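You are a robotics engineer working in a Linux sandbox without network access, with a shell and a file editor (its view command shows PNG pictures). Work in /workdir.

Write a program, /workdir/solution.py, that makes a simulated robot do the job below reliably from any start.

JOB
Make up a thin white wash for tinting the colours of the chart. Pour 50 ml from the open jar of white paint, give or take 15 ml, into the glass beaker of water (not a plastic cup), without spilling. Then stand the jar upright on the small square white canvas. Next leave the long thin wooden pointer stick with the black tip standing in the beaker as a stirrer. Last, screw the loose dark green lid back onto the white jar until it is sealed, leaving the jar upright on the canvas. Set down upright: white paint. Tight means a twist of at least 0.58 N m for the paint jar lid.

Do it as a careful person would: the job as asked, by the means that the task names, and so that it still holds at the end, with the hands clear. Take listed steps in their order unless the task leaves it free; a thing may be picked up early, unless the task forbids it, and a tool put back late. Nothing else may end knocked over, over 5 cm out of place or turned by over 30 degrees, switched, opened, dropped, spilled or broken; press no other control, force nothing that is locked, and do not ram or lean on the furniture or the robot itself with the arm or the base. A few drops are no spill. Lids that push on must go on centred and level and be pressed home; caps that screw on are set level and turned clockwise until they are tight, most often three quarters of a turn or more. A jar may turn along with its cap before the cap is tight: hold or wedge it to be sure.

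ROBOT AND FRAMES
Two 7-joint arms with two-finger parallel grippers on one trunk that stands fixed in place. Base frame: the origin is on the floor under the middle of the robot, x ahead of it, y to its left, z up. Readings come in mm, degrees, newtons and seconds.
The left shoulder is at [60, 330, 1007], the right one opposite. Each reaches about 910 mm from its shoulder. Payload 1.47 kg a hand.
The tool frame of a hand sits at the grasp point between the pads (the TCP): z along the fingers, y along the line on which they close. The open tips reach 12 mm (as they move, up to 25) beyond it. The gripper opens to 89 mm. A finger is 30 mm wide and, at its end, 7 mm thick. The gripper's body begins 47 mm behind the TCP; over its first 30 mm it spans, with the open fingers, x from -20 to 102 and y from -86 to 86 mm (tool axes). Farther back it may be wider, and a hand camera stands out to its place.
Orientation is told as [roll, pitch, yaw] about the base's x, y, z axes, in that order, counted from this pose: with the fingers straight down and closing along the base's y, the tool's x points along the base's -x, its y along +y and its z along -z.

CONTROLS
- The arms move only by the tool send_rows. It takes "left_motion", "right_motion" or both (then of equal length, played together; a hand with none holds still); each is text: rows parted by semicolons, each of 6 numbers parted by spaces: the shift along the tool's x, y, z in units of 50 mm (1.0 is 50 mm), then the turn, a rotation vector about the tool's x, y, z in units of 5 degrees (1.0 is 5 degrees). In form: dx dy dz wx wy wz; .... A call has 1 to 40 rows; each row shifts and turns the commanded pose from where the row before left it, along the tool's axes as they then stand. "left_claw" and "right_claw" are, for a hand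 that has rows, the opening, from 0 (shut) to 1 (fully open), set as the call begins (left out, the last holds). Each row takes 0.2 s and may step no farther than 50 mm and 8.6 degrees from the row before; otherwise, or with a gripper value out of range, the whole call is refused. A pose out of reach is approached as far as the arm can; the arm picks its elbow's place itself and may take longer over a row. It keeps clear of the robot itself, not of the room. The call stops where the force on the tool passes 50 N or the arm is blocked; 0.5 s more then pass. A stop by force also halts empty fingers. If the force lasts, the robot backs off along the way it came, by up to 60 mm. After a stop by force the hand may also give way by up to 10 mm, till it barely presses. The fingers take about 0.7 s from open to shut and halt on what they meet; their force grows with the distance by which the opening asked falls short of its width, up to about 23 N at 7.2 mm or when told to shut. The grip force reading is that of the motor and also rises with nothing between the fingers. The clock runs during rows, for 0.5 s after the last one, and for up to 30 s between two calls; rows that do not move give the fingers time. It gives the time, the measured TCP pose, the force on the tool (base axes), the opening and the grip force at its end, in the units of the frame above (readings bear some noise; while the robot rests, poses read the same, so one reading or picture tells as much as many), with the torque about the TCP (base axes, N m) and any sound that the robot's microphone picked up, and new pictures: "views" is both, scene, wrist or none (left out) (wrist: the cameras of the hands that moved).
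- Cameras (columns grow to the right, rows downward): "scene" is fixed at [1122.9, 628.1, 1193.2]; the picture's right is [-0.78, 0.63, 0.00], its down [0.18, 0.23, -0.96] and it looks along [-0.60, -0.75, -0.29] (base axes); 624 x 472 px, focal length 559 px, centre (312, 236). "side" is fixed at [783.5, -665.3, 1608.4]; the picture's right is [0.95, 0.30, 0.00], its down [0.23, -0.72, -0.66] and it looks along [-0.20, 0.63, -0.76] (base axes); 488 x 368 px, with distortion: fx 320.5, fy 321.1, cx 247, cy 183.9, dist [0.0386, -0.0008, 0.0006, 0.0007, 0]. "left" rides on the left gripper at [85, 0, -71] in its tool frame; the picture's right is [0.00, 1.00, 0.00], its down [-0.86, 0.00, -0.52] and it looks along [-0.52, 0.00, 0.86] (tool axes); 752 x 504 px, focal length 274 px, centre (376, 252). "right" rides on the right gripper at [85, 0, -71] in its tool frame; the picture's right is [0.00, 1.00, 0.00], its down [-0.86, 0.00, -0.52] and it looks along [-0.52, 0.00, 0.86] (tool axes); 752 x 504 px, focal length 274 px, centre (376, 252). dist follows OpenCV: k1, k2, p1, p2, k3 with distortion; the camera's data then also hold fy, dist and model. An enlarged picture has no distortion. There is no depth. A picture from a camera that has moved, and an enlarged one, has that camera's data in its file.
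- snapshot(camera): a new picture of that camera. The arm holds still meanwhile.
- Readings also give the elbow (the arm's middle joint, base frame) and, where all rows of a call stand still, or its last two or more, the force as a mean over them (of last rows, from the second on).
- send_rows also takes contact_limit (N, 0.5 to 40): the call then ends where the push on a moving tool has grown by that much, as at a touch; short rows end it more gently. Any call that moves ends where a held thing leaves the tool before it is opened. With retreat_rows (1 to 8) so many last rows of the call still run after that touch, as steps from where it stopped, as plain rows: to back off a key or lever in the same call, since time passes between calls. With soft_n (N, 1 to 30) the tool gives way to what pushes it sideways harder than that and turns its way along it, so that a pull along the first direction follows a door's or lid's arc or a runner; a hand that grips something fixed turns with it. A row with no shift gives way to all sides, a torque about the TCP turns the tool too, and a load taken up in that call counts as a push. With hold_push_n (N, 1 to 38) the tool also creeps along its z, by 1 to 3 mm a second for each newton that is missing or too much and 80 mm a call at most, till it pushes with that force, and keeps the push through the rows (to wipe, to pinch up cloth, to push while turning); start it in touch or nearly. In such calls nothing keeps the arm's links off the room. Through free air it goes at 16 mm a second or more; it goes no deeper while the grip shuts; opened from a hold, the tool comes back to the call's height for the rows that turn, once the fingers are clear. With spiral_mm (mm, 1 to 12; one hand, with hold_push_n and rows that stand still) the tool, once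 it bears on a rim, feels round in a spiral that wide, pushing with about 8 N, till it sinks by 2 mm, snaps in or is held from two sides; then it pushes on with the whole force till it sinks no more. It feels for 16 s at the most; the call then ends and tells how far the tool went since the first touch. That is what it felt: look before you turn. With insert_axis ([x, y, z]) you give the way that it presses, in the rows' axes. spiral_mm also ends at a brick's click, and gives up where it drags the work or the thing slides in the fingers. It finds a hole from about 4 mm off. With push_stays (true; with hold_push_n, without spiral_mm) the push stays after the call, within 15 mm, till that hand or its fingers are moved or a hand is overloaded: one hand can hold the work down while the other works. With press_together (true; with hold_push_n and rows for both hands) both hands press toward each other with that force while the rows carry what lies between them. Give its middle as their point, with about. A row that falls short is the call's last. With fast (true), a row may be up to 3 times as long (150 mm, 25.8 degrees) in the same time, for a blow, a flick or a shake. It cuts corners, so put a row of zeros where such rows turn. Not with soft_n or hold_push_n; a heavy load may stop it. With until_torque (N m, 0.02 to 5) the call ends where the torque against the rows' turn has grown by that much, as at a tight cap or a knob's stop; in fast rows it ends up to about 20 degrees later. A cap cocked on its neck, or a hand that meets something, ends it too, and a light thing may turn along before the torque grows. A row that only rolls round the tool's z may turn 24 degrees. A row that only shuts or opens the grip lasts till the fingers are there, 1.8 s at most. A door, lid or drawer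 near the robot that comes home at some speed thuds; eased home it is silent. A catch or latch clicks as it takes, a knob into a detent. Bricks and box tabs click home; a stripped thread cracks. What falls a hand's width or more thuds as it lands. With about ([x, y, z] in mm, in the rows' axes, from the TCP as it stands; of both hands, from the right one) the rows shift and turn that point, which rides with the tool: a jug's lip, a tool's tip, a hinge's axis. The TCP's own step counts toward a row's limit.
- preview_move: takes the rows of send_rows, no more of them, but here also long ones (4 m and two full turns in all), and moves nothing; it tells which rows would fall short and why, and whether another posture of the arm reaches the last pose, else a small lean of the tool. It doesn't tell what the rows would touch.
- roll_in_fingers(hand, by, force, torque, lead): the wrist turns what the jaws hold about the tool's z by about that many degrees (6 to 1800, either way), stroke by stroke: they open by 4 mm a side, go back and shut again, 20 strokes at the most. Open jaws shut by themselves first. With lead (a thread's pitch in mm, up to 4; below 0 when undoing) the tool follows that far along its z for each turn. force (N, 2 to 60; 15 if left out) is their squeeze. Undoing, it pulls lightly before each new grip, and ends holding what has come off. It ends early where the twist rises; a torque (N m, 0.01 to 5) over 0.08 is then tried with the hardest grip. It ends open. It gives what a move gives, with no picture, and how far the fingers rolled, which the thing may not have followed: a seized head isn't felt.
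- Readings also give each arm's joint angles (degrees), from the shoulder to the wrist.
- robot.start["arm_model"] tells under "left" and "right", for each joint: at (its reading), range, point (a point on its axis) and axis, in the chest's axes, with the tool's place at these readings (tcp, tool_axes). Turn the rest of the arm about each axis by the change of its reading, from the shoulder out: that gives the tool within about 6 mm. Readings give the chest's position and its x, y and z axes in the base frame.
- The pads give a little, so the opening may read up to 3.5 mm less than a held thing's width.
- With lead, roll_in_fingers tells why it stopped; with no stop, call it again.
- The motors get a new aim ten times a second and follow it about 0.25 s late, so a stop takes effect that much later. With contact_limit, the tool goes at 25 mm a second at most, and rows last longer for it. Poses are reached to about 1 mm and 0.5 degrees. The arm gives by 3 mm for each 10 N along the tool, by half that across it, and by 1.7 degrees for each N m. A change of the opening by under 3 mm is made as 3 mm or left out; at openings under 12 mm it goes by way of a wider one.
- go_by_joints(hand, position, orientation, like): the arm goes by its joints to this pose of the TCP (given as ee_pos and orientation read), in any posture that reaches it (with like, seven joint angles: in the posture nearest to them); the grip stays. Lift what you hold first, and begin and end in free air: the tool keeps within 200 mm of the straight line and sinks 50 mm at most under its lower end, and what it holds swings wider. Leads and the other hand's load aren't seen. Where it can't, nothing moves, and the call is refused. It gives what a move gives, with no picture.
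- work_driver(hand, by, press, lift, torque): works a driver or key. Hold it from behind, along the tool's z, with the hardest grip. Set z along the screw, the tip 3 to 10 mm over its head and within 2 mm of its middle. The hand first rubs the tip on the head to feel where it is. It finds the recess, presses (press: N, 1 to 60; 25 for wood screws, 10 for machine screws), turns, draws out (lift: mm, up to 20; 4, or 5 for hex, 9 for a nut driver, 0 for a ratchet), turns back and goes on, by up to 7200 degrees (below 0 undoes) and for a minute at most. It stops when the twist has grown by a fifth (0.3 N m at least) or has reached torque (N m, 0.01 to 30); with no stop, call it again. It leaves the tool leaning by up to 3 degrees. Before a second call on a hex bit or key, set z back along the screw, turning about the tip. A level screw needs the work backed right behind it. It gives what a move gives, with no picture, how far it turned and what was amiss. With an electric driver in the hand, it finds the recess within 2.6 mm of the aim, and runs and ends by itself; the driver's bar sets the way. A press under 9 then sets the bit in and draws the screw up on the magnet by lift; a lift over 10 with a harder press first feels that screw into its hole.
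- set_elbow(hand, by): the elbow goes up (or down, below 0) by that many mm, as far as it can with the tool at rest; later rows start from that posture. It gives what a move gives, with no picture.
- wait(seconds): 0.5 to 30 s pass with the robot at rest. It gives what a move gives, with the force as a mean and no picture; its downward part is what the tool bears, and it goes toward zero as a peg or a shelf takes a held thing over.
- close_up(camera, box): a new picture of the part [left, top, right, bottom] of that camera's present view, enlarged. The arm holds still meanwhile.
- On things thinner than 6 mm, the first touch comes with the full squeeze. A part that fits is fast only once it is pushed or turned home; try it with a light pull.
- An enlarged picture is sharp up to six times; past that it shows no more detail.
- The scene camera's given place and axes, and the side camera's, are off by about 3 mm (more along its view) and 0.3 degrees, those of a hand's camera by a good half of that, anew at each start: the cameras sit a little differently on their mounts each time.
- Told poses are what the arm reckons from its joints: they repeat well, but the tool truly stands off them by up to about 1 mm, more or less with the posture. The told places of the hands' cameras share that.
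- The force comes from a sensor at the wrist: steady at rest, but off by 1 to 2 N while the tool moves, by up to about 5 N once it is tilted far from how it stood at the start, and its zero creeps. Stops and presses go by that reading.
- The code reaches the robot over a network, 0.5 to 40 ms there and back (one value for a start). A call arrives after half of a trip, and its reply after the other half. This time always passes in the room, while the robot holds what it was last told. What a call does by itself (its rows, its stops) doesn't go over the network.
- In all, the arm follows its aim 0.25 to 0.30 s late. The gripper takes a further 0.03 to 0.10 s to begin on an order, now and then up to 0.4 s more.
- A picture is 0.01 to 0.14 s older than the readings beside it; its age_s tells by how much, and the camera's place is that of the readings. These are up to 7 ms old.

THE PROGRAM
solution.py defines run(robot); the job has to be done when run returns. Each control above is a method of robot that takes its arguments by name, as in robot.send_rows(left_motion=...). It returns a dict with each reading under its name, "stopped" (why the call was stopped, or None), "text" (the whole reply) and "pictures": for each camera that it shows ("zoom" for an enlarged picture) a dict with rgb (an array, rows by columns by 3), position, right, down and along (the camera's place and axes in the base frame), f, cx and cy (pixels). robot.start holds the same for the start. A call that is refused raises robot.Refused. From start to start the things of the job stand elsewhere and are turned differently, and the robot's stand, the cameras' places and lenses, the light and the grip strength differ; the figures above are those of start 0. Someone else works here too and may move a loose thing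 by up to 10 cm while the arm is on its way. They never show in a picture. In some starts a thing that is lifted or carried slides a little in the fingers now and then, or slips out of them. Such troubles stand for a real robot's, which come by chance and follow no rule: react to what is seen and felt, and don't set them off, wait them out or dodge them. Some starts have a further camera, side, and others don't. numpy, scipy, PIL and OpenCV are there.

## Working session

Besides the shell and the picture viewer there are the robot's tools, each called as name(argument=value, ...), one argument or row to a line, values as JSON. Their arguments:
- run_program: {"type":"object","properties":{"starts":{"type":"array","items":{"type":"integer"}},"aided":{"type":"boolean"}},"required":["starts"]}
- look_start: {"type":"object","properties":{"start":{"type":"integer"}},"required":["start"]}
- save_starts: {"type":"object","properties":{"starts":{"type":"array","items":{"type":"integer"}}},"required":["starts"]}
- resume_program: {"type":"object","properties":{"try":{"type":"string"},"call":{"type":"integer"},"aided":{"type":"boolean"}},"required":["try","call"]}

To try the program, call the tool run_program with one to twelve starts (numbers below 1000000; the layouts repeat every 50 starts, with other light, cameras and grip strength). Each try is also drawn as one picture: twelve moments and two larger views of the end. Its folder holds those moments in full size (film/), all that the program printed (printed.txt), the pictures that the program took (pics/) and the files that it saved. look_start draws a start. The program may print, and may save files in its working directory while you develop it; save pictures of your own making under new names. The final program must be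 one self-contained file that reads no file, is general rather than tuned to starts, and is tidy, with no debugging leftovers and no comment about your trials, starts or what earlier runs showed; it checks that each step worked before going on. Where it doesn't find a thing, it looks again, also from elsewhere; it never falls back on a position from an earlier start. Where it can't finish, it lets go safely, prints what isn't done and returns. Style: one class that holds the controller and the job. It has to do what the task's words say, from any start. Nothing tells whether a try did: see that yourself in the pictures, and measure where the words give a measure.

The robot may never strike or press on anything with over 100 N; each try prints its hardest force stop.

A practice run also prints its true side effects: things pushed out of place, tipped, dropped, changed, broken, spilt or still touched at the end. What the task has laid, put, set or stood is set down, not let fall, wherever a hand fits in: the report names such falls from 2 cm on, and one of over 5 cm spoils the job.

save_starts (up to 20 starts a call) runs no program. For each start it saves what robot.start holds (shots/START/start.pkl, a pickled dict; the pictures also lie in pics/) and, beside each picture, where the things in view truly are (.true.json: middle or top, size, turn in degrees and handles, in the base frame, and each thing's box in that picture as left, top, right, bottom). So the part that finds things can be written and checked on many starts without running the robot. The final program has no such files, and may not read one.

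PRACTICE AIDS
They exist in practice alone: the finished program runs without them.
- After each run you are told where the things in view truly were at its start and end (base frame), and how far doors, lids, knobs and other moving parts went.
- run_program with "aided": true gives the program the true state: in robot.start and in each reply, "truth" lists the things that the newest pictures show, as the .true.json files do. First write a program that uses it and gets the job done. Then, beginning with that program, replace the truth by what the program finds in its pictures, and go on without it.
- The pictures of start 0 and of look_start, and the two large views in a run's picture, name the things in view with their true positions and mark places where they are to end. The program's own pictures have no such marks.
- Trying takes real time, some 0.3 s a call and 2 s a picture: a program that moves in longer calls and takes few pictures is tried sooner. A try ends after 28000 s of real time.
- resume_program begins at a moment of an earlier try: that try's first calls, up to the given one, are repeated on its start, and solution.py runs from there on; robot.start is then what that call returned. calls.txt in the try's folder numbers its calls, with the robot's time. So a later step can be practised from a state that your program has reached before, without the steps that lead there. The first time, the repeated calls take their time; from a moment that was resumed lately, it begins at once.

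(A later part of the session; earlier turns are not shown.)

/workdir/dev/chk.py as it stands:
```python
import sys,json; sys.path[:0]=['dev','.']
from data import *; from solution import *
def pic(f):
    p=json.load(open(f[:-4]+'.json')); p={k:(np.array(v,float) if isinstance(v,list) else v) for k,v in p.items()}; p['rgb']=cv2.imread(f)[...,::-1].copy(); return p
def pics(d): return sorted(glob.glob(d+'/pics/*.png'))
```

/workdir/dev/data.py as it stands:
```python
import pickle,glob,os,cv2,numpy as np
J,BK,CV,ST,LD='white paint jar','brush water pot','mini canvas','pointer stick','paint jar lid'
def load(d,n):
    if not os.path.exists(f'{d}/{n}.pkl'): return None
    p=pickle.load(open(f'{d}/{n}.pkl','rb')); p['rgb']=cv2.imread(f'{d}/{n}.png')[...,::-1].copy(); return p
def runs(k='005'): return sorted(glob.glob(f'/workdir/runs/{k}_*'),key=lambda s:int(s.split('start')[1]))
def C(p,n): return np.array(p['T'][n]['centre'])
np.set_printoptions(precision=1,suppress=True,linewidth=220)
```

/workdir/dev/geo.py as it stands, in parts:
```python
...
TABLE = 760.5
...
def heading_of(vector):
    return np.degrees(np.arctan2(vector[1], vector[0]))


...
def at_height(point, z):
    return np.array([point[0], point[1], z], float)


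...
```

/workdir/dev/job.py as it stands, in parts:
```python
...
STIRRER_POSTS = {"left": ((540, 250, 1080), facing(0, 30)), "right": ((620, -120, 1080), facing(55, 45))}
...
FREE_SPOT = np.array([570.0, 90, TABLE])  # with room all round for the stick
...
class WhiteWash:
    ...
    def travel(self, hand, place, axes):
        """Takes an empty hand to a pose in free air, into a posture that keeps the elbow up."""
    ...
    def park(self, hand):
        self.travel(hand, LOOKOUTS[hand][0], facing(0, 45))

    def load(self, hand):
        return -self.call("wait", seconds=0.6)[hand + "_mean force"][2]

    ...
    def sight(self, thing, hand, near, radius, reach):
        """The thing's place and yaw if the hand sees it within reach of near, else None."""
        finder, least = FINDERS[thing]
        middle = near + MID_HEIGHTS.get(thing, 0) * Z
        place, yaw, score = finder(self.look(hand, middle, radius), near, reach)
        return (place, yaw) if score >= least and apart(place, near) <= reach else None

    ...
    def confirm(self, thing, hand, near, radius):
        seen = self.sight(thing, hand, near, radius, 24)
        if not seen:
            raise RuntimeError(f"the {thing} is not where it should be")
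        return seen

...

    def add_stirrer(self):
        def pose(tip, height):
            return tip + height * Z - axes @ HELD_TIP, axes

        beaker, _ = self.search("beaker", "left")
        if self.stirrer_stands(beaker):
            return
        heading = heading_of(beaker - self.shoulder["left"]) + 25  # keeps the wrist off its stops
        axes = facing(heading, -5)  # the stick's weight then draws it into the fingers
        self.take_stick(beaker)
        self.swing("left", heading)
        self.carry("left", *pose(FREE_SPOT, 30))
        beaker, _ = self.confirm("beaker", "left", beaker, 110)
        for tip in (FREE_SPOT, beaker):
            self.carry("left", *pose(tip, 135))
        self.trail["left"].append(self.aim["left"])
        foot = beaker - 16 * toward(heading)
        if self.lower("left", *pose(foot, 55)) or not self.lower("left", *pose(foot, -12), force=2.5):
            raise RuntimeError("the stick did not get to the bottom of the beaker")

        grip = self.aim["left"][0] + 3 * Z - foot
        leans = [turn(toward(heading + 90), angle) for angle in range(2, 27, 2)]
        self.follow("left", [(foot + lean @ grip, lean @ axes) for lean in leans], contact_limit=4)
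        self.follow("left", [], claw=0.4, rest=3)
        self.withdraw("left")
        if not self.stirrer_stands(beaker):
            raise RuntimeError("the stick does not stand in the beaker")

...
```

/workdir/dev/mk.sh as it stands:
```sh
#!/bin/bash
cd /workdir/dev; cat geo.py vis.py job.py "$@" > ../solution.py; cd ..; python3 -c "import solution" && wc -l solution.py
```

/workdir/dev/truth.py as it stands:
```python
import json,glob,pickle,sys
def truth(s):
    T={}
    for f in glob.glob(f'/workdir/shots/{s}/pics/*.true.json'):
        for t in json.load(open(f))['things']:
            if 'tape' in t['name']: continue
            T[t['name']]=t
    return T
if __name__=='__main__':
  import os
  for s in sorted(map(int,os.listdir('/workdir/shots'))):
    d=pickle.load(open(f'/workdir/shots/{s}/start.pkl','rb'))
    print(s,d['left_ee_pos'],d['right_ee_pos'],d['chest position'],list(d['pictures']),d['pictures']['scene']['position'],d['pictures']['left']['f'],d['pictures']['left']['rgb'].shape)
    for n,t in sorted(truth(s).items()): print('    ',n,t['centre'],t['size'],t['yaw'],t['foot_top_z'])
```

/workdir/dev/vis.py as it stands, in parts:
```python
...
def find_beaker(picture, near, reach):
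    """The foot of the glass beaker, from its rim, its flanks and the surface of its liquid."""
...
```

```bash
cd /workdir; cat dev/geo.py dev/vis.py
```

```text
"""Makes a thin white wash: pours the paint, stands the jar on the canvas,
puts the stirrer in the beaker and screws the lid on.

Lengths are in mm, angles in degrees, places in the robot's base frame.
"""
from functools import partial
from itertools import product

import cv2
import numpy as np
from scipy import interpolate, ndimage
from scipy.spatial.transform import Rotation

X, Y, Z = np.eye(3)
FINGERS_DOWN = np.diag([-1.0, 1.0, -1.0])

TABLE = 760.5
JAR_HEIGHT, NECK_RADIUS, BORE_RADIUS = 126.5, 30.2, 28.5
JAR_PROFILE = (1.5, 33.2), (8.3, 37.2), (84.5, 37.2), (95, 36.1)  # height, half width
BEAKER_HEIGHT, RIM_RADIUS, WATER_RADIUS = 94.0, 34.5, 32.85
ML_PER_MM = np.pi * WATER_RADIUS ** 2 / 1000
CANVAS_TOP, CANVAS_SIDE = TABLE + 15.5, 100.0
LID_HEIGHT, LID_RADIUS, LID_BORE_RADIUS = 21.0, 34.35, 31.5
STICK_LENGTH, STICK_RADIUS, TIP_LENGTH = 268.0, 3.5, 30.0


# ---------------------------------------------------------------- geometry

def turn(axis, angle):
    return Rotation.from_rotvec(np.radians(angle) * np.asarray(axis)).as_matrix()


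def toward(heading):
    return turn(Z, heading) @ X


def heading_of(vector):
    return np.degrees(np.arctan2(vector[1], vector[0]))


def wrap(angle, period=360):
    return (angle + period / 2) % period - period / 2


def at_height(point, z):
    return np.array([point[0], point[1], z], float)


def apart(a, b):
    return float(np.hypot(a[0] - b[0], a[1] - b[1]))


def limited(vector, length):
    return vector * length / max(np.linalg.norm(vector), length)


def angle_between(axes_a, axes_b):
    return np.degrees(Rotation.from_matrix(axes_a.T @ axes_b).magnitude())


def facing(heading, dip):
    """Tool axes with the fingers along a heading, dipped below level, camera on top."""
    return turn(Z, heading) @ turn(Y, dip) @ np.array([Z, -Y, X]).T


def arm_chain(start, hand):
    model = start["arm_model"][hand]
    chest, origin = np.array(start["chest axes"]).T, np.array(start["chest position"])
    return {"zero": np.array(model["at"]), "limits": np.array(model["range"]),
            "points": np.array(model["point"]) @ chest.T + origin,
            "axes": np.array(model["axis"]) @ chest.T,
            "tcp": chest @ model["tcp"] + origin,
            "tool": chest @ np.array(model["tool_axes"]).T}


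def forward_kinematics(chain, joints):
    """The tool's place and axes, and the place and axis of every joint."""
    turns = Rotation.from_rotvec(chain["axes"] * np.radians(joints - chain["zero"])[:, None])
    rotation, shift, points, axes = np.eye(3), np.zeros(3), [], []
    for point, axis, step in zip(chain["points"], chain["axes"], turns.as_matrix()):
        points.append(rotation @ point + shift)
        axes.append(rotation @ axis)
        shift = shift + rotation @ (point - step @ point)
        rotation = rotation @ step
    return (rotation @ chain["tcp"] + shift, rotation @ chain["tool"],
            np.array(points), np.array(axes))


def inverse_kinematics(chain, place, axes):
    """Joint angles for a tool pose with the elbow up, or None if it is out of reach."""
    arm_heading = heading_of(place - chain["points"][0])
    side = np.sign(chain["axes"][0][2])
    swing = side * wrap(arm_heading - heading_of(np.cross(Z, axes[:, 1])))
    if axes[2, 2] < -0.65:
        joints = np.array([side * arm_heading, 30, 0, 100, 0, 40, swing])
    elif axes[2, 2] > -0.1:  # level fingers: the wrist is turned over to keep the forearm high
        over = 160 * np.sign(swing)
        joints = np.array([side * arm_heading, 50, 0, 80, -over, 30, over])
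    else:
        joints = np.array([side * arm_heading, 40, 0, 110, swing, -45, 0])
    low, high = chain["limits"][:, 0] + 2, chain["limits"][:, 1] - 2
    low[3] = 26
    for step in range(90):
        tcp, tool, points, hinges = forward_kinematics(chain, joints)
        error = np.r_[(place - tcp) / 200, Rotation.from_matrix(axes @ tool.T).as_rotvec()]
        if step > 10 and np.linalg.norm(error) < 0.004:
            return joints
        jacobian = np.vstack([np.cross(hinges, tcp - points).T / 200, hinges.T])
        jacobian[:, 2] *= step > 45
        change = jacobian.T @ np.linalg.solve(jacobian @ jacobian.T + 0.002 * np.eye(6), error)
        change *= min(1, 0.25 / (np.abs(change).max() + 1e-9))
        joints = np.clip(joints + np.degrees(change), low, high)
    return None



# ------------------------------------------------------------------ vision

def project(picture, points):
    """Pixel indices (column, row) of points in the base frame."""
    axes = np.array([picture["right"], picture["down"], picture["along"]])
    local = (points - np.asarray(picture["position"])) @ axes.T
    return (picture["f"] * local[..., :2] / np.maximum(local[..., 2:], 1e-3)
            + [picture["cx"] - 0.5, picture["cy"] - 0.5])


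def pixels_per_mm(picture, point):
    return picture["f"] / max((point - picture["position"]) @ picture["along"], 40)


def sample(image, pixels):
    """The image's values at pixel indices, zero outside it."""
    flat = np.clip(pixels, -9, 9999).astype(np.float32).reshape(-1, pixels.shape[-2], 2)
    values = cv2.remap(image, flat[..., 0], flat[..., 1], cv2.INTER_LINEAR)
    return values.reshape(pixels.shape[:-1] + image.shape[2:])


def tones(picture, blur):
    """The picture on a log scale, where light and colour cast only shift the values."""
    key = "tones", round(max(blur, 0.7), 1)
    if key not in picture:
        picture[key] = cv2.GaussianBlur(np.log1p(picture["rgb"] / np.float32(25)), (0, 0), key[1])
    return picture[key]


def tones_at(picture, points, blur=1.0):
    return sample(tones(picture, blur), project(picture, points))


def edge_field(picture, slack, floor):
    """Per pixel, the edge normal as (cos 2a, sin 2a), fading out where the edge is faint."""
    key = "edges", round(slack, 1), floor
    if key not in picture:
        blur = np.clip(0.3 * slack, 0.9, 2.0)
        gy, gx = np.gradient(tones(picture, blur), axis=(0, 1))
        xx, yy, xy = (gx * gx).mean(-1), (gy * gy).mean(-1), (gx * gy).mean(-1)
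        field = np.dstack([xx - yy, 2 * xy]) / (xx + yy + np.float32(floor / blur) ** 2)[..., None]
        picture[key] = cv2.GaussianBlur(field, (0, 0), max(0.4 * slack, 0.5))
    return picture[key]


def edge_support(picture, curves, slack, floor=0.04):
    """How well (0 to 1) the picture's edges run along curves, at each of their points."""
    pixels = project(picture, curves)
    du, dv = np.moveaxis(np.gradient(pixels.astype(np.float32), axis=-2), -1, 0)
    cos, sin = np.moveaxis(sample(edge_field(picture, slack, floor), pixels), -1, 0)
    strength = np.hypot(cos, sin) + 1e-6
    agreement = (cos * (dv * dv - du * du) - 2 * sin * du * dv) / (du * du + dv * dv + 1e-6)
    return strength * np.maximum(agreement / strength, 0) ** 6


def circle(radius, count=48):
    angles = np.arange(count) * 2 * np.pi / count
    return radius * np.stack([np.cos(angles), np.sin(angles), 0 * angles], -1)


def placed(shape, poses, z):
    """A shape's points at every pose (x, y) or (x, y, yaw)."""
    yaw = np.radians(poses[:, 2:3]) if poses.shape[1] > 2 else np.zeros((len(poses), 1))
    flat = (shape[:, 0] + 1j * shape[:, 1]) * np.exp(1j * yaw) + poses[:, :1] + 1j * poses[:, 1:2]
    return np.stack([flat.real, flat.imag, np.broadcast_to(shape[:, 2] + z, flat.shape)], -1)


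def flanks(picture, poses, radius, low, high):
    """The two upright lines that bound a cylinder in the picture, at every pose."""
    view = picture["position"][0] - poses[:, 0] + 1j * (picture["position"][1] - poses[:, 1])
    spread = np.arccos(radius / np.maximum(np.abs(view), radius))
    offsets = radius * np.exp(1j * (np.angle(view)[:, None] + np.outer(spread, [-1, 1])))
    feet = np.stack([poses[:, :1] + offsets.real, poses[:, 1:2] + offsets.imag, 0 * offsets.real], -1)
    return feet[:, :, None] + np.outer(np.linspace(low, high, 10), Z)


def grid(halves, steps):
    ticks = [np.arange(-(half // step), half // step + 1) * step for half, step in zip(halves, steps)]
    return np.stack(np.meshgrid(*ticks, indexing="ij"), -1).reshape(-1, len(ticks))


def fit(score, guess, halves, steps, finest=0.4):
    """The best parameters and their score: a grid search, then finer ones about its peaks."""
    steps = np.array(steps, float)
    candidates = np.asarray(guess, float) + grid(halves, steps)
    while True:
        batches = np.array_split(candidates, len(candidates) // 4000 + 1)
        scores = np.concatenate([score(batch, max(steps[0], 0.8)) for batch in batches])
        if steps[0] <= finest:
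            return candidates[np.argmax(scores)], float(scores.max())
        peaks = candidates[np.argsort(-scores)[:40 if steps[0] > 2 else 6]]
        steps /= 2
        candidates = np.unique((peaks[:, None] + grid(steps, steps)).reshape(-1, len(steps)), axis=0)


def mouth_support(picture, centres, slack, axes=np.eye(3)):
    """How well the outer and inner edge of the jar's mouth show about each centre."""
    rings = np.array([circle(NECK_RADIUS), circle(BORE_RADIUS)]) @ axes.T
    slack *= pixels_per_mm(picture, centres.mean(0))
    return edge_support(picture, centres[:, None, None] + rings, slack).mean((1, 2))


def jar_yaw(picture, foot):
    """The heading of one of the jar's four faces, and how well its outline shows."""
    ring = circle(1, 72)
    section = ring / (np.abs(ring) ** 3.1).sum(-1, keepdims=True) ** (1 / 3.1)
    body = np.vstack([half * section + height * Z for height, half in JAR_PROFILE])
    scale = pixels_per_mm(picture, foot + 60 * Z)
    shifts = grid((2, 2, 2), (1, 1, 2))
    scores = []
    for yaw in range(0, 90, 3):
        points = foot + body @ turn(Z, yaw).T
        hull = cv2.convexHull(project(picture, points).astype(np.float32), returnPoints=False).ravel()
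        corners = points[np.r_[hull, hull[0]]]
        length = np.r_[0, np.cumsum(np.linalg.norm(np.diff(project(picture, corners), axis=0), axis=1))]
        outline = interpolate.interp1d(length, corners, axis=0)(np.linspace(0, length[-1], 150))
        scores.append(edge_support(picture, outline + shifts[:, None], 1.5 * scale, 0.06).mean(-1).max())
    return 3.0 * np.argmax(ndimage.gaussian_filter1d(scores, 1, mode="wrap")), max(scores)


def find_jar(picture, near, reach):
    """The foot of the open jar, which stands as high as near: a white lip round a shaded mouth."""
    white = np.percentile(tones(picture, 1).min(-1), 95)

    def score(mouths, slack):
        lip = tones_at(picture, mouths[:, None] + circle((NECK_RADIUS + BORE_RADIUS) / 2, 16))
        inside = tones_at(picture, mouths[:, None] + circle(18, 8))
        shoulder = tones_at(picture, mouths[:, None] + circle(33, 16) - 31 * Z)
        paleness = np.minimum(lip.min(-1).mean(-1), shoulder.min(-1).mean(-1) + 0.3) - white
        pale = np.clip(2.4 + paleness / 0.35, 0, 1)
        hollow = np.clip(0.5 + (lip.mean((1, 2)) - inside.mean((1, 2))) / 0.3, 0, 1)
        grey = np.clip(1.8 - np.ptp(inside, axis=-1).mean(-1) / 0.25, 0, 1)
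        return pale * hollow * grey * mouth_support(picture, mouths, slack)

    mouth, _ = fit(score, near + JAR_HEIGHT * Z, (reach, reach, 0), (4, 4, 3))
    mouth, quality = fit(score, mouth, (3, 3, 3), (1, 1, 1))
    foot = at_height(mouth, near[2])
    yaw, outline = jar_yaw(picture, foot)
    return foot, yaw, quality * min(1, outline / 0.2)


def fit_held_mouth(picture, mouth, axes):
    """The held jar's mouth, which may have slid far down from where it belongs, and its score."""
    def score(slides, slack):
        return mouth_support(picture, mouth + slides @ axes.T, slack, axes)

    slide, quality = fit(score, (0, 0, -26), (12, 4, 36), (2, 2, 2))
    return mouth + axes @ slide, quality


def find_beaker(picture, near, reach):
    """The foot of the glass beaker, from its rim, its flanks and the surface of its liquid."""
    scale = pixels_per_mm(picture, at_height(near, TABLE + BEAKER_HEIGHT))

    def score(poses, slack):
        rim = placed(circle(RIM_RADIUS), poses, TABLE + BEAKER_HEIGHT)
        total = edge_support(picture, rim, max(slack, 2.5) * scale).mean(-1)
        best = np.argsort(-total)[:300]
        sides = flanks(picture, poses[best], WATER_RADIUS + 1, TABLE + 10, TABLE + 85)
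        surfaces = [edge_support(picture, placed(circle(WATER_RADIUS), poses[best], TABLE + depth),
                                 3 * scale, 0.02).mean(-1) for depth in range(34, 62, 3)]
        total[best] += np.max(surfaces, 0) + 0.5 * edge_support(picture, sides, 3 * scale, 0.02).mean((1, 2))
        return total / 2.5

    pose, quality = fit(score, near[:2], (reach, reach), (4, 4), finest=1)
    return at_height(pose, TABLE), 0.0, quality


def fit_rim(picture, beaker):
    """The middle of the beaker's rim as this picture shows it."""
    slack = 2 * pixels_per_mm(picture, beaker + BEAKER_HEIGHT * Z)

    def score(rims, _):
        return edge_support(picture, rims[:, None] + circle(RIM_RADIUS, 96), slack, 0.05).mean(-1)

    return fit(score, beaker + BEAKER_HEIGHT * Z, (8, 8, 6), (1.6, 1.6, 1))[0]


def read_level(picture, before, rim, low, high):
    """The depth of the beaker's liquid, between low and high.

    At the front of the glass the surface is an edge. At the back it is where
    the picture stops differing from the one before the pour.
    """
    depths = np.arange(25, 76, 0.25)
    rings = (rim + np.outer(depths - BEAKER_HEIGHT, Z))[:, None] + circle(WATER_RADIUS, 96)
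    nearness = circle(1, 96) @ toward(heading_of(picture["position"] - rim))
    front, back = np.maximum(nearness, 0), np.maximum(-nearness, 0)
    edges = edge_support(picture, rings, 4, 0.016)
    if before is None:
        scores = edges @ (front + back)
    else:
        change = tones_at(picture, rings, 1.5) - tones_at(before, rings, 1.5)
        change -= np.median(change[depths > 64][:, nearness < 0], axis=(0, 1))
        changed = np.clip(np.linalg.norm(change, axis=-1) / 0.35, 0, 1)
        scores = edges @ front - 12 * ndimage.gaussian_filter1d(changed @ back, 5, order=1)
    return depths[np.argmax(np.where((depths >= low) & (depths <= high), scores, -np.inf))]


def canvas_edges(poses):
    """Points along the four upper edges of the canvas, at every pose."""
    half = CANVAS_SIDE / 2
    side = np.linspace([half, 5 - half, 0], [half, half - 5, 0], 10)
    square = np.vstack([side @ turn(Z, angle).T for angle in (0, 90, 180, 270)])
    return placed(square, poses, CANVAS_TOP).reshape(len(poses), 4, -1, 3)


def fit_canvas(picture, near, reach):
    """The middle of the canvas's top from its outline alone, which a jar on it may partly hide."""
    scale = pixels_per_mm(picture, at_height(near, CANVAS_TOP))

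    def outline(poses, slack):
        return edge_support(picture, canvas_edges(poses), max(slack, 2.5) * scale, 0.1).mean((1, 2))

    pose, score = fit(outline, (*near[:2], 0), (reach, reach, 45), (3, 3, 4), finest=1)
    return at_height(pose, CANVAS_TOP), pose[2], score


def find_canvas(picture, near, reach):
    """The middle of the bare canvas's top: an even, bright square on the dark table."""
    def contrast(poses, _):
        inside = tones_at(picture, placed(np.vstack([circle(42, 24), circle(20, 8)]), poses, CANVAS_TOP))
        around = tones_at(picture, placed(circle(75, 24), poses, CANVAS_TOP))
        return np.percentile(inside.min(-1), 5, axis=-1) - np.where(around > 0, around, 2).mean((1, 2))

    rough, brightness = fit(contrast, near[:2], (reach, reach), (6, 6), finest=3)
    middle, yaw, score = fit_canvas(picture, rough, 12)
    return middle, yaw, score * min(1, brightness / 0.4)


def canvas_support(picture, middle, yaw):
    """How well the nearer half of the canvas's outline shows, which a jar on it leaves in view."""
    edges = canvas_edges(np.array([[*middle[:2], yaw]]))
    support = edge_support(picture, edges, 2.5 * pixels_per_mm(picture, middle), 0.06)
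    return support[(edges - middle) @ (picture["position"] - middle) > 0].mean()


def lid_support(picture, tops, slack):
    """How well a level, dark green lid shows about each middle of its top."""
    disc = np.vstack([circle(24, 10), circle(12, 5)])
    red, green, blue = np.moveaxis(tones_at(picture, tops[:, None] + disc, 2), -1, 0)
    colour = np.clip(np.minimum(green - red, green - blue + 0.04) / 0.08, 0, 1).mean(-1)
    views = np.c_[0 * tops[:, :2], heading_of((picture["position"] - tops).T)]
    edges = circle(LID_RADIUS - 0.7) - 0.5 * Z, placed(-circle(LID_RADIUS)[17:32], views, -LID_HEIGHT)
    slack = max(slack, 1.2) * pixels_per_mm(picture, tops.mean(0))
    top, foot = (edge_support(picture, tops[:, None] + edge, slack, 0.025).mean(-1) for edge in edges)
    return colour * (0.7 * top + 0.3 * foot)


def find_lid(picture, near, reach):
    """The middle of the lid's top, which lies as high as near."""
    top, quality = fit(partial(lid_support, picture), near, (reach, reach, 0), (4, 4, 0.01))
    return at_height(top, near[2]), 0.0, quality


def lid_is_overturned(picture, top):
    """True if the inner edge of the lid's wall shows, as it does when the hollow side is up."""
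    edge = top + circle(LID_BORE_RADIUS)
    return edge_support(picture, edge[None], 0.8 * pixels_per_mm(picture, top)).mean() > 0.22


def wood_support(picture, lines):
    """How well (0 to 1) the stick shows on each line: a thin strip of one even, pale yellow."""
    across = np.cross(lines[:, -1:] - lines[:, :1], lines - picture["position"])
    across *= (2.5 * STICK_RADIUS) / np.linalg.norm(across, axis=-1, keepdims=True)
    blur = round(1.3 * pixels_per_mm(picture, lines.mean((0, 1))))
    middle, *sides = (tones_at(picture, lines + side * across, blur) for side in (0, -1, 1))
    wood = np.median(middle, axis=1, keepdims=True)
    red, green, blue = np.moveaxis(wood, -1, 0)
    pale_yellow = np.min([(green - blue - 0.05) / 0.1, (red - green + 0.12) / 0.06, (green - 0.5) / 0.4], 0)
    even = np.clip(2 - (middle - wood).std(-1) / 0.045, 0, 1)
    distinct = np.tanh((middle - sides).var(-1).min(0) / 0.065 ** 2)
    return (np.clip(pale_yellow, 0, 1) * even * distinct).mean(-1)


def find_stick(picture, near, reach):
    """The middle of the lying pointer stick and the heading of its black tip."""
    z, half = TABLE + STICK_RADIUS + 0.5, STICK_LENGTH / 2
    shaft = np.outer(np.linspace(5 - half, half - TIP_LENGTH - 5, 16), X)
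    tip = np.outer(np.linspace(half - TIP_LENGTH + 2, half - 2, 8), X)

    def score(poses, _):
        total = wood_support(picture, placed(shaft, poses, z))
        shade = [tones_at(picture, placed(tip + side * Y, poses, z)).mean(-1) for side in (0, -9, 9)]
        wood = tones_at(picture, placed(shaft, poses, z)).mean((1, 2))[:, None]
        black = np.clip((wood - shade[0]) / 0.7, 0, 1) + np.clip((np.minimum(*shade[1:]) - shade[0]) / 0.5, 0, 1)
        return total * (0.6 + 0.2 * black.mean(-1))

    def piece(poses, _):
        return wood_support(picture, placed(np.outer(np.linspace(-90, 90, 12), X), poses, z))

    trials = []
    for heading in np.arange(0, 180, 2.5):
        offsets = grid((reach, reach), (40, 3)) @ turn(Z, heading)[:2, :2].T
        trials.append(np.c_[near[:2] + offsets, np.full(len(offsets), heading)])
    scores = np.concatenate([piece(poses, 0) for poses in trials])
    found = []
    for x, y, heading in np.vstack(trials)[np.argsort(-scores)[:25]]:
        for flip in (0, 180):
            found += [[*([x, y] + shift * toward(heading)[:2]), heading + flip] for shift in range(-60, 61, 4)]
    found = np.array(found)
    pose, quality = fit(score, found[np.argmax(score(found, 0))], (4, 4, 2), (1, 1, 0.5), finest=0.5)
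    return at_height(pose, z), wrap(pose[2]), quality


def stirrer_support(picture, beaker):
    """How well the stick shows leaning in the beaker."""
    line = np.array([-28, 0, 5]) + np.outer(np.linspace(0.65, 2.2, 24), [57, 0, BEAKER_HEIGHT - 5])

    def score(poses, _):
        return wood_support(picture, placed(line, poses, TABLE))

    away = heading_of(beaker - picture["position"])
    return fit(score, (*beaker[:2], away), (9, 9, 156), (3, 3, 3), finest=1.5)[1]


def in_tool_frame(picture, place, axes):
    """The picture with its camera told in a tool's frame."""
    return {**picture, "position": axes.T @ (picture["position"] - place),
            **{key: axes.T @ picture[key] for key in ("right", "down", "along")}}
```

```bash
cd /workdir; cat > dev/b1.py <<'E'
exec(open('dev/chk.py').read())
from truth import truth
import os,re
B={}
for s in range(50):
    try: T=truth(s)
    except Exception as e: continue
    b=[t for n,t in T.items() if 'beaker' in n]
    if b:
        B[s]=np.array(b[0]['centre'],float)
sh=np.array([60,330,0.])
print(sorted((round(heading_of(b-FREE_SPOT)-heading_of(b-sh)-25),s,*np.round(b[:2]).astype(int).tolist()) for s,b in B.items()))
for d in sorted(glob.glob('runs/028_*')):
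    s=int(d.split('start')[1])%50
    for f in pics(d):
        p=json.load(open(f[:-4]+'.json'))
        if np.linalg.norm(np.array(p['position'])-[626,-112,1190])<15:
            P=pic(f); 
            near=at_height(B[s],TABLE) if s in B else np.array([750,250,TABLE])
            r=find_beaker(P,near,110); print(f,np.round(r[0]-near,1),round(r[2],2))
E
python3 dev/b1.py
```

```text
[]
runs/028_start200/pics/236_zoom.png [ 60. -14.   0.] 0.51
runs/028_start203/pics/113_zoom.png [-71. 108.   0.] 0.6
runs/028_start205/pics/110_zoom.png [ 33. -16.   0.] 0.56
runs/028_start207/pics/140_zoom.png [92. 30.  0.] 0.52
runs/028_start208/pics/109_zoom.png [-73. 107.   0.] 0.56
runs/028_start209/pics/136_zoom.png [-14.  77.   0.] 0.5
runs/028_start213/pics/151_zoom.png [  20. -111.    0.] 0.48
runs/028_start213/pics/189_zoom.png [  20. -111.    0.] 0.48
runs/028_start213/pics/227_zoom.png [  20. -111.    0.] 0.48
runs/028_start213/pics/264_zoom.png [  21. -111.    0.] 0.47
runs/028_start213/pics/300_zoom.png [  21. -111.    0.] 0.47
runs/028_start214/pics/135_zoom.png [27. 26.  0.] 0.49
runs/028_start216/pics/136_zoom.png [ 84. 110.   0.] 0.31
runs/028_start217/pics/133_zoom.png [67. 96.  0.] 0.41
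runs/028_start220/pics/109_zoom.png [-10.   6.   0.] 0.5
runs/028_start221/pics/114_zoom.png [ 1. 52.  0.] 0.56
```

```bash
cd /workdir; cat dev/data.py; python3 -c "
import sys; sys.path.insert(0,'dev')
from truth import truth
print(truth(0).keys())"; ls shots | wc -l
```

```text
import pickle,glob,os,cv2,numpy as np
J,BK,CV,ST,LD='white paint jar','brush water pot','mini canvas','pointer stick','paint jar lid'
def load(d,n):
    if not os.path.exists(f'{d}/{n}.pkl'): return None
    p=pickle.load(open(f'{d}/{n}.pkl','rb')); p['rgb']=cv2.imread(f'{d}/{n}.png')[...,::-1].copy(); return p
def runs(k='005'): return sorted(glob.glob(f'/workdir/runs/{k}_*'),key=lambda s:int(s.split('start')[1]))
def C(p,n): return np.array(p['T'][n]['centre'])
np.set_printoptions(precision=1,suppress=True,linewidth=220)
dict_keys(['white paint jar', 'brush water pot', 'mini canvas', 'pointer stick', 'paint jar lid'])
20
```

```bash
cd /workdir; sed -i "s/if 'beaker' in n/if n==BK/" dev/b1.py; python3 dev/b1.py; ls -d runs/* | sed 's/_start.*//' | uniq -c | tr '\n' ' '
```

```text
[(3, 13, 772, 138), (13, 0, 811, 234), (14, 7, 840, 279), (15, 1, 783, 220), (16, 18, 815, 275), (17, 5, 788, 240), (18, 6, 793, 263), (18, 16, 838, 371), (19, 10, 758, 227), (20, 17, 818, 349), (20, 19, 752, 224), (21, 12, 769, 260), (21, 14, 780, 278), (22, 11, 783, 308), (25, 4, 767, 319), (27, 15, 760, 341), (30, 2, 738, 331), (30, 9, 738, 325), (40, 8, 682, 362), (41, 3, 678, 354)]
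runs/028_start200/pics/236_zoom.png [-1.  2.  0.] 0.51
runs/028_start203/pics/113_zoom.png [1. 4. 0.] 0.6
runs/028_start205/pics/110_zoom.png [-5. -6.  0.] 0.56
runs/028_start207/pics/140_zoom.png [2. 1. 0.] 0.53
runs/028_start208/pics/109_zoom.png [-5. -6.  0.] 0.56
runs/028_start209/pics/136_zoom.png [-2.  2.  0.] 0.51
runs/028_start213/pics/151_zoom.png [-2.  1.  0.] 0.48
runs/028_start213/pics/189_zoom.png [-2.  0.  0.] 0.48
runs/028_start213/pics/227_zoom.png [-2.  0.  0.] 0.48
runs/028_start213/pics/264_zoom.png [-1.  0.  0.] 0.48
runs/028_start213/pics/300_zoom.png [-2. -1.  0.] 0.48
runs/028_start214/pics/135_zoom.png [-3. -2.  0.] 0.49
runs/028_start216/pics/136_zoom.png [-3. -7.  0.] 0.4
runs/028_start217/pics/133_zoom.png [-1. -3.  0.] 0.42
runs/028_start220/pics/109_zoom.png [-10.   6.   0.] 0.5
runs/028_start221/pics/114_zoom.png [ 1. 52.  0.] 0.56
      1 runs/002       1 runs/003       2 runs/004      12 runs/005       5 runs/006       4 runs/007       1 runs/008      10 runs/009       1 runs/010       4 runs/011      10 runs/012       2 runs/013       5 runs/014      10 runs/015       3 runs/016      10 runs/017       1 runs/018       1 runs/019       1 runs/020       1 runs/021      12 runs/022       1 runs/023       1 runs/024       1 runs/025       1 runs/026       1 runs/027      12 runs/028 
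```

```bash
cd /workdir; python3 - <<'E'
s=open('dev/job.py').read()
s=s.replace('''    def add_stirrer(self):
''','''    def beaker_past_stick(self, beaker):
        """The beaker's place, seen by the right hand where the held stick hides it from the left."""
        seen = self.sight("beaker", "left", beaker, 110, 24)
        if not seen:
            self.travel("right", *STIRRER_POSTS["right"])
            seen = self.confirm("beaker", "right", beaker, 110)
            self.park("right")
        return seen[0]

    def add_stirrer(self):
''')
s=s.replace('''        beaker, _ = self.confirm("beaker", "left", beaker, 110)
''','''        beaker = self.beaker_past_stick(beaker)
''')
open('dev/job.py','w').write(s)
E
bash dev/mk.sh; cp solution.py dev/final_v6.py; diff dev/final_v5.py dev/final_v6.py
```

```text
1186 solution.py
931a932,940
>     def beaker_past_stick(self, beaker):
>         """The beaker's place, seen by the right hand where the held stick hides it from the left."""
>         seen = self.sight("beaker", "left", beaker, 110, 24)
>         if not seen:
>             self.travel("right", *STIRRER_POSTS["right"])
>             seen = self.confirm("beaker", "right", beaker, 110)
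>             self.park("right")
>         return seen[0]
> 
944c953
<         beaker, _ = self.confirm("beaker", "left", beaker, 110)
---
>         beaker = self.beaker_past_stick(beaker)
```

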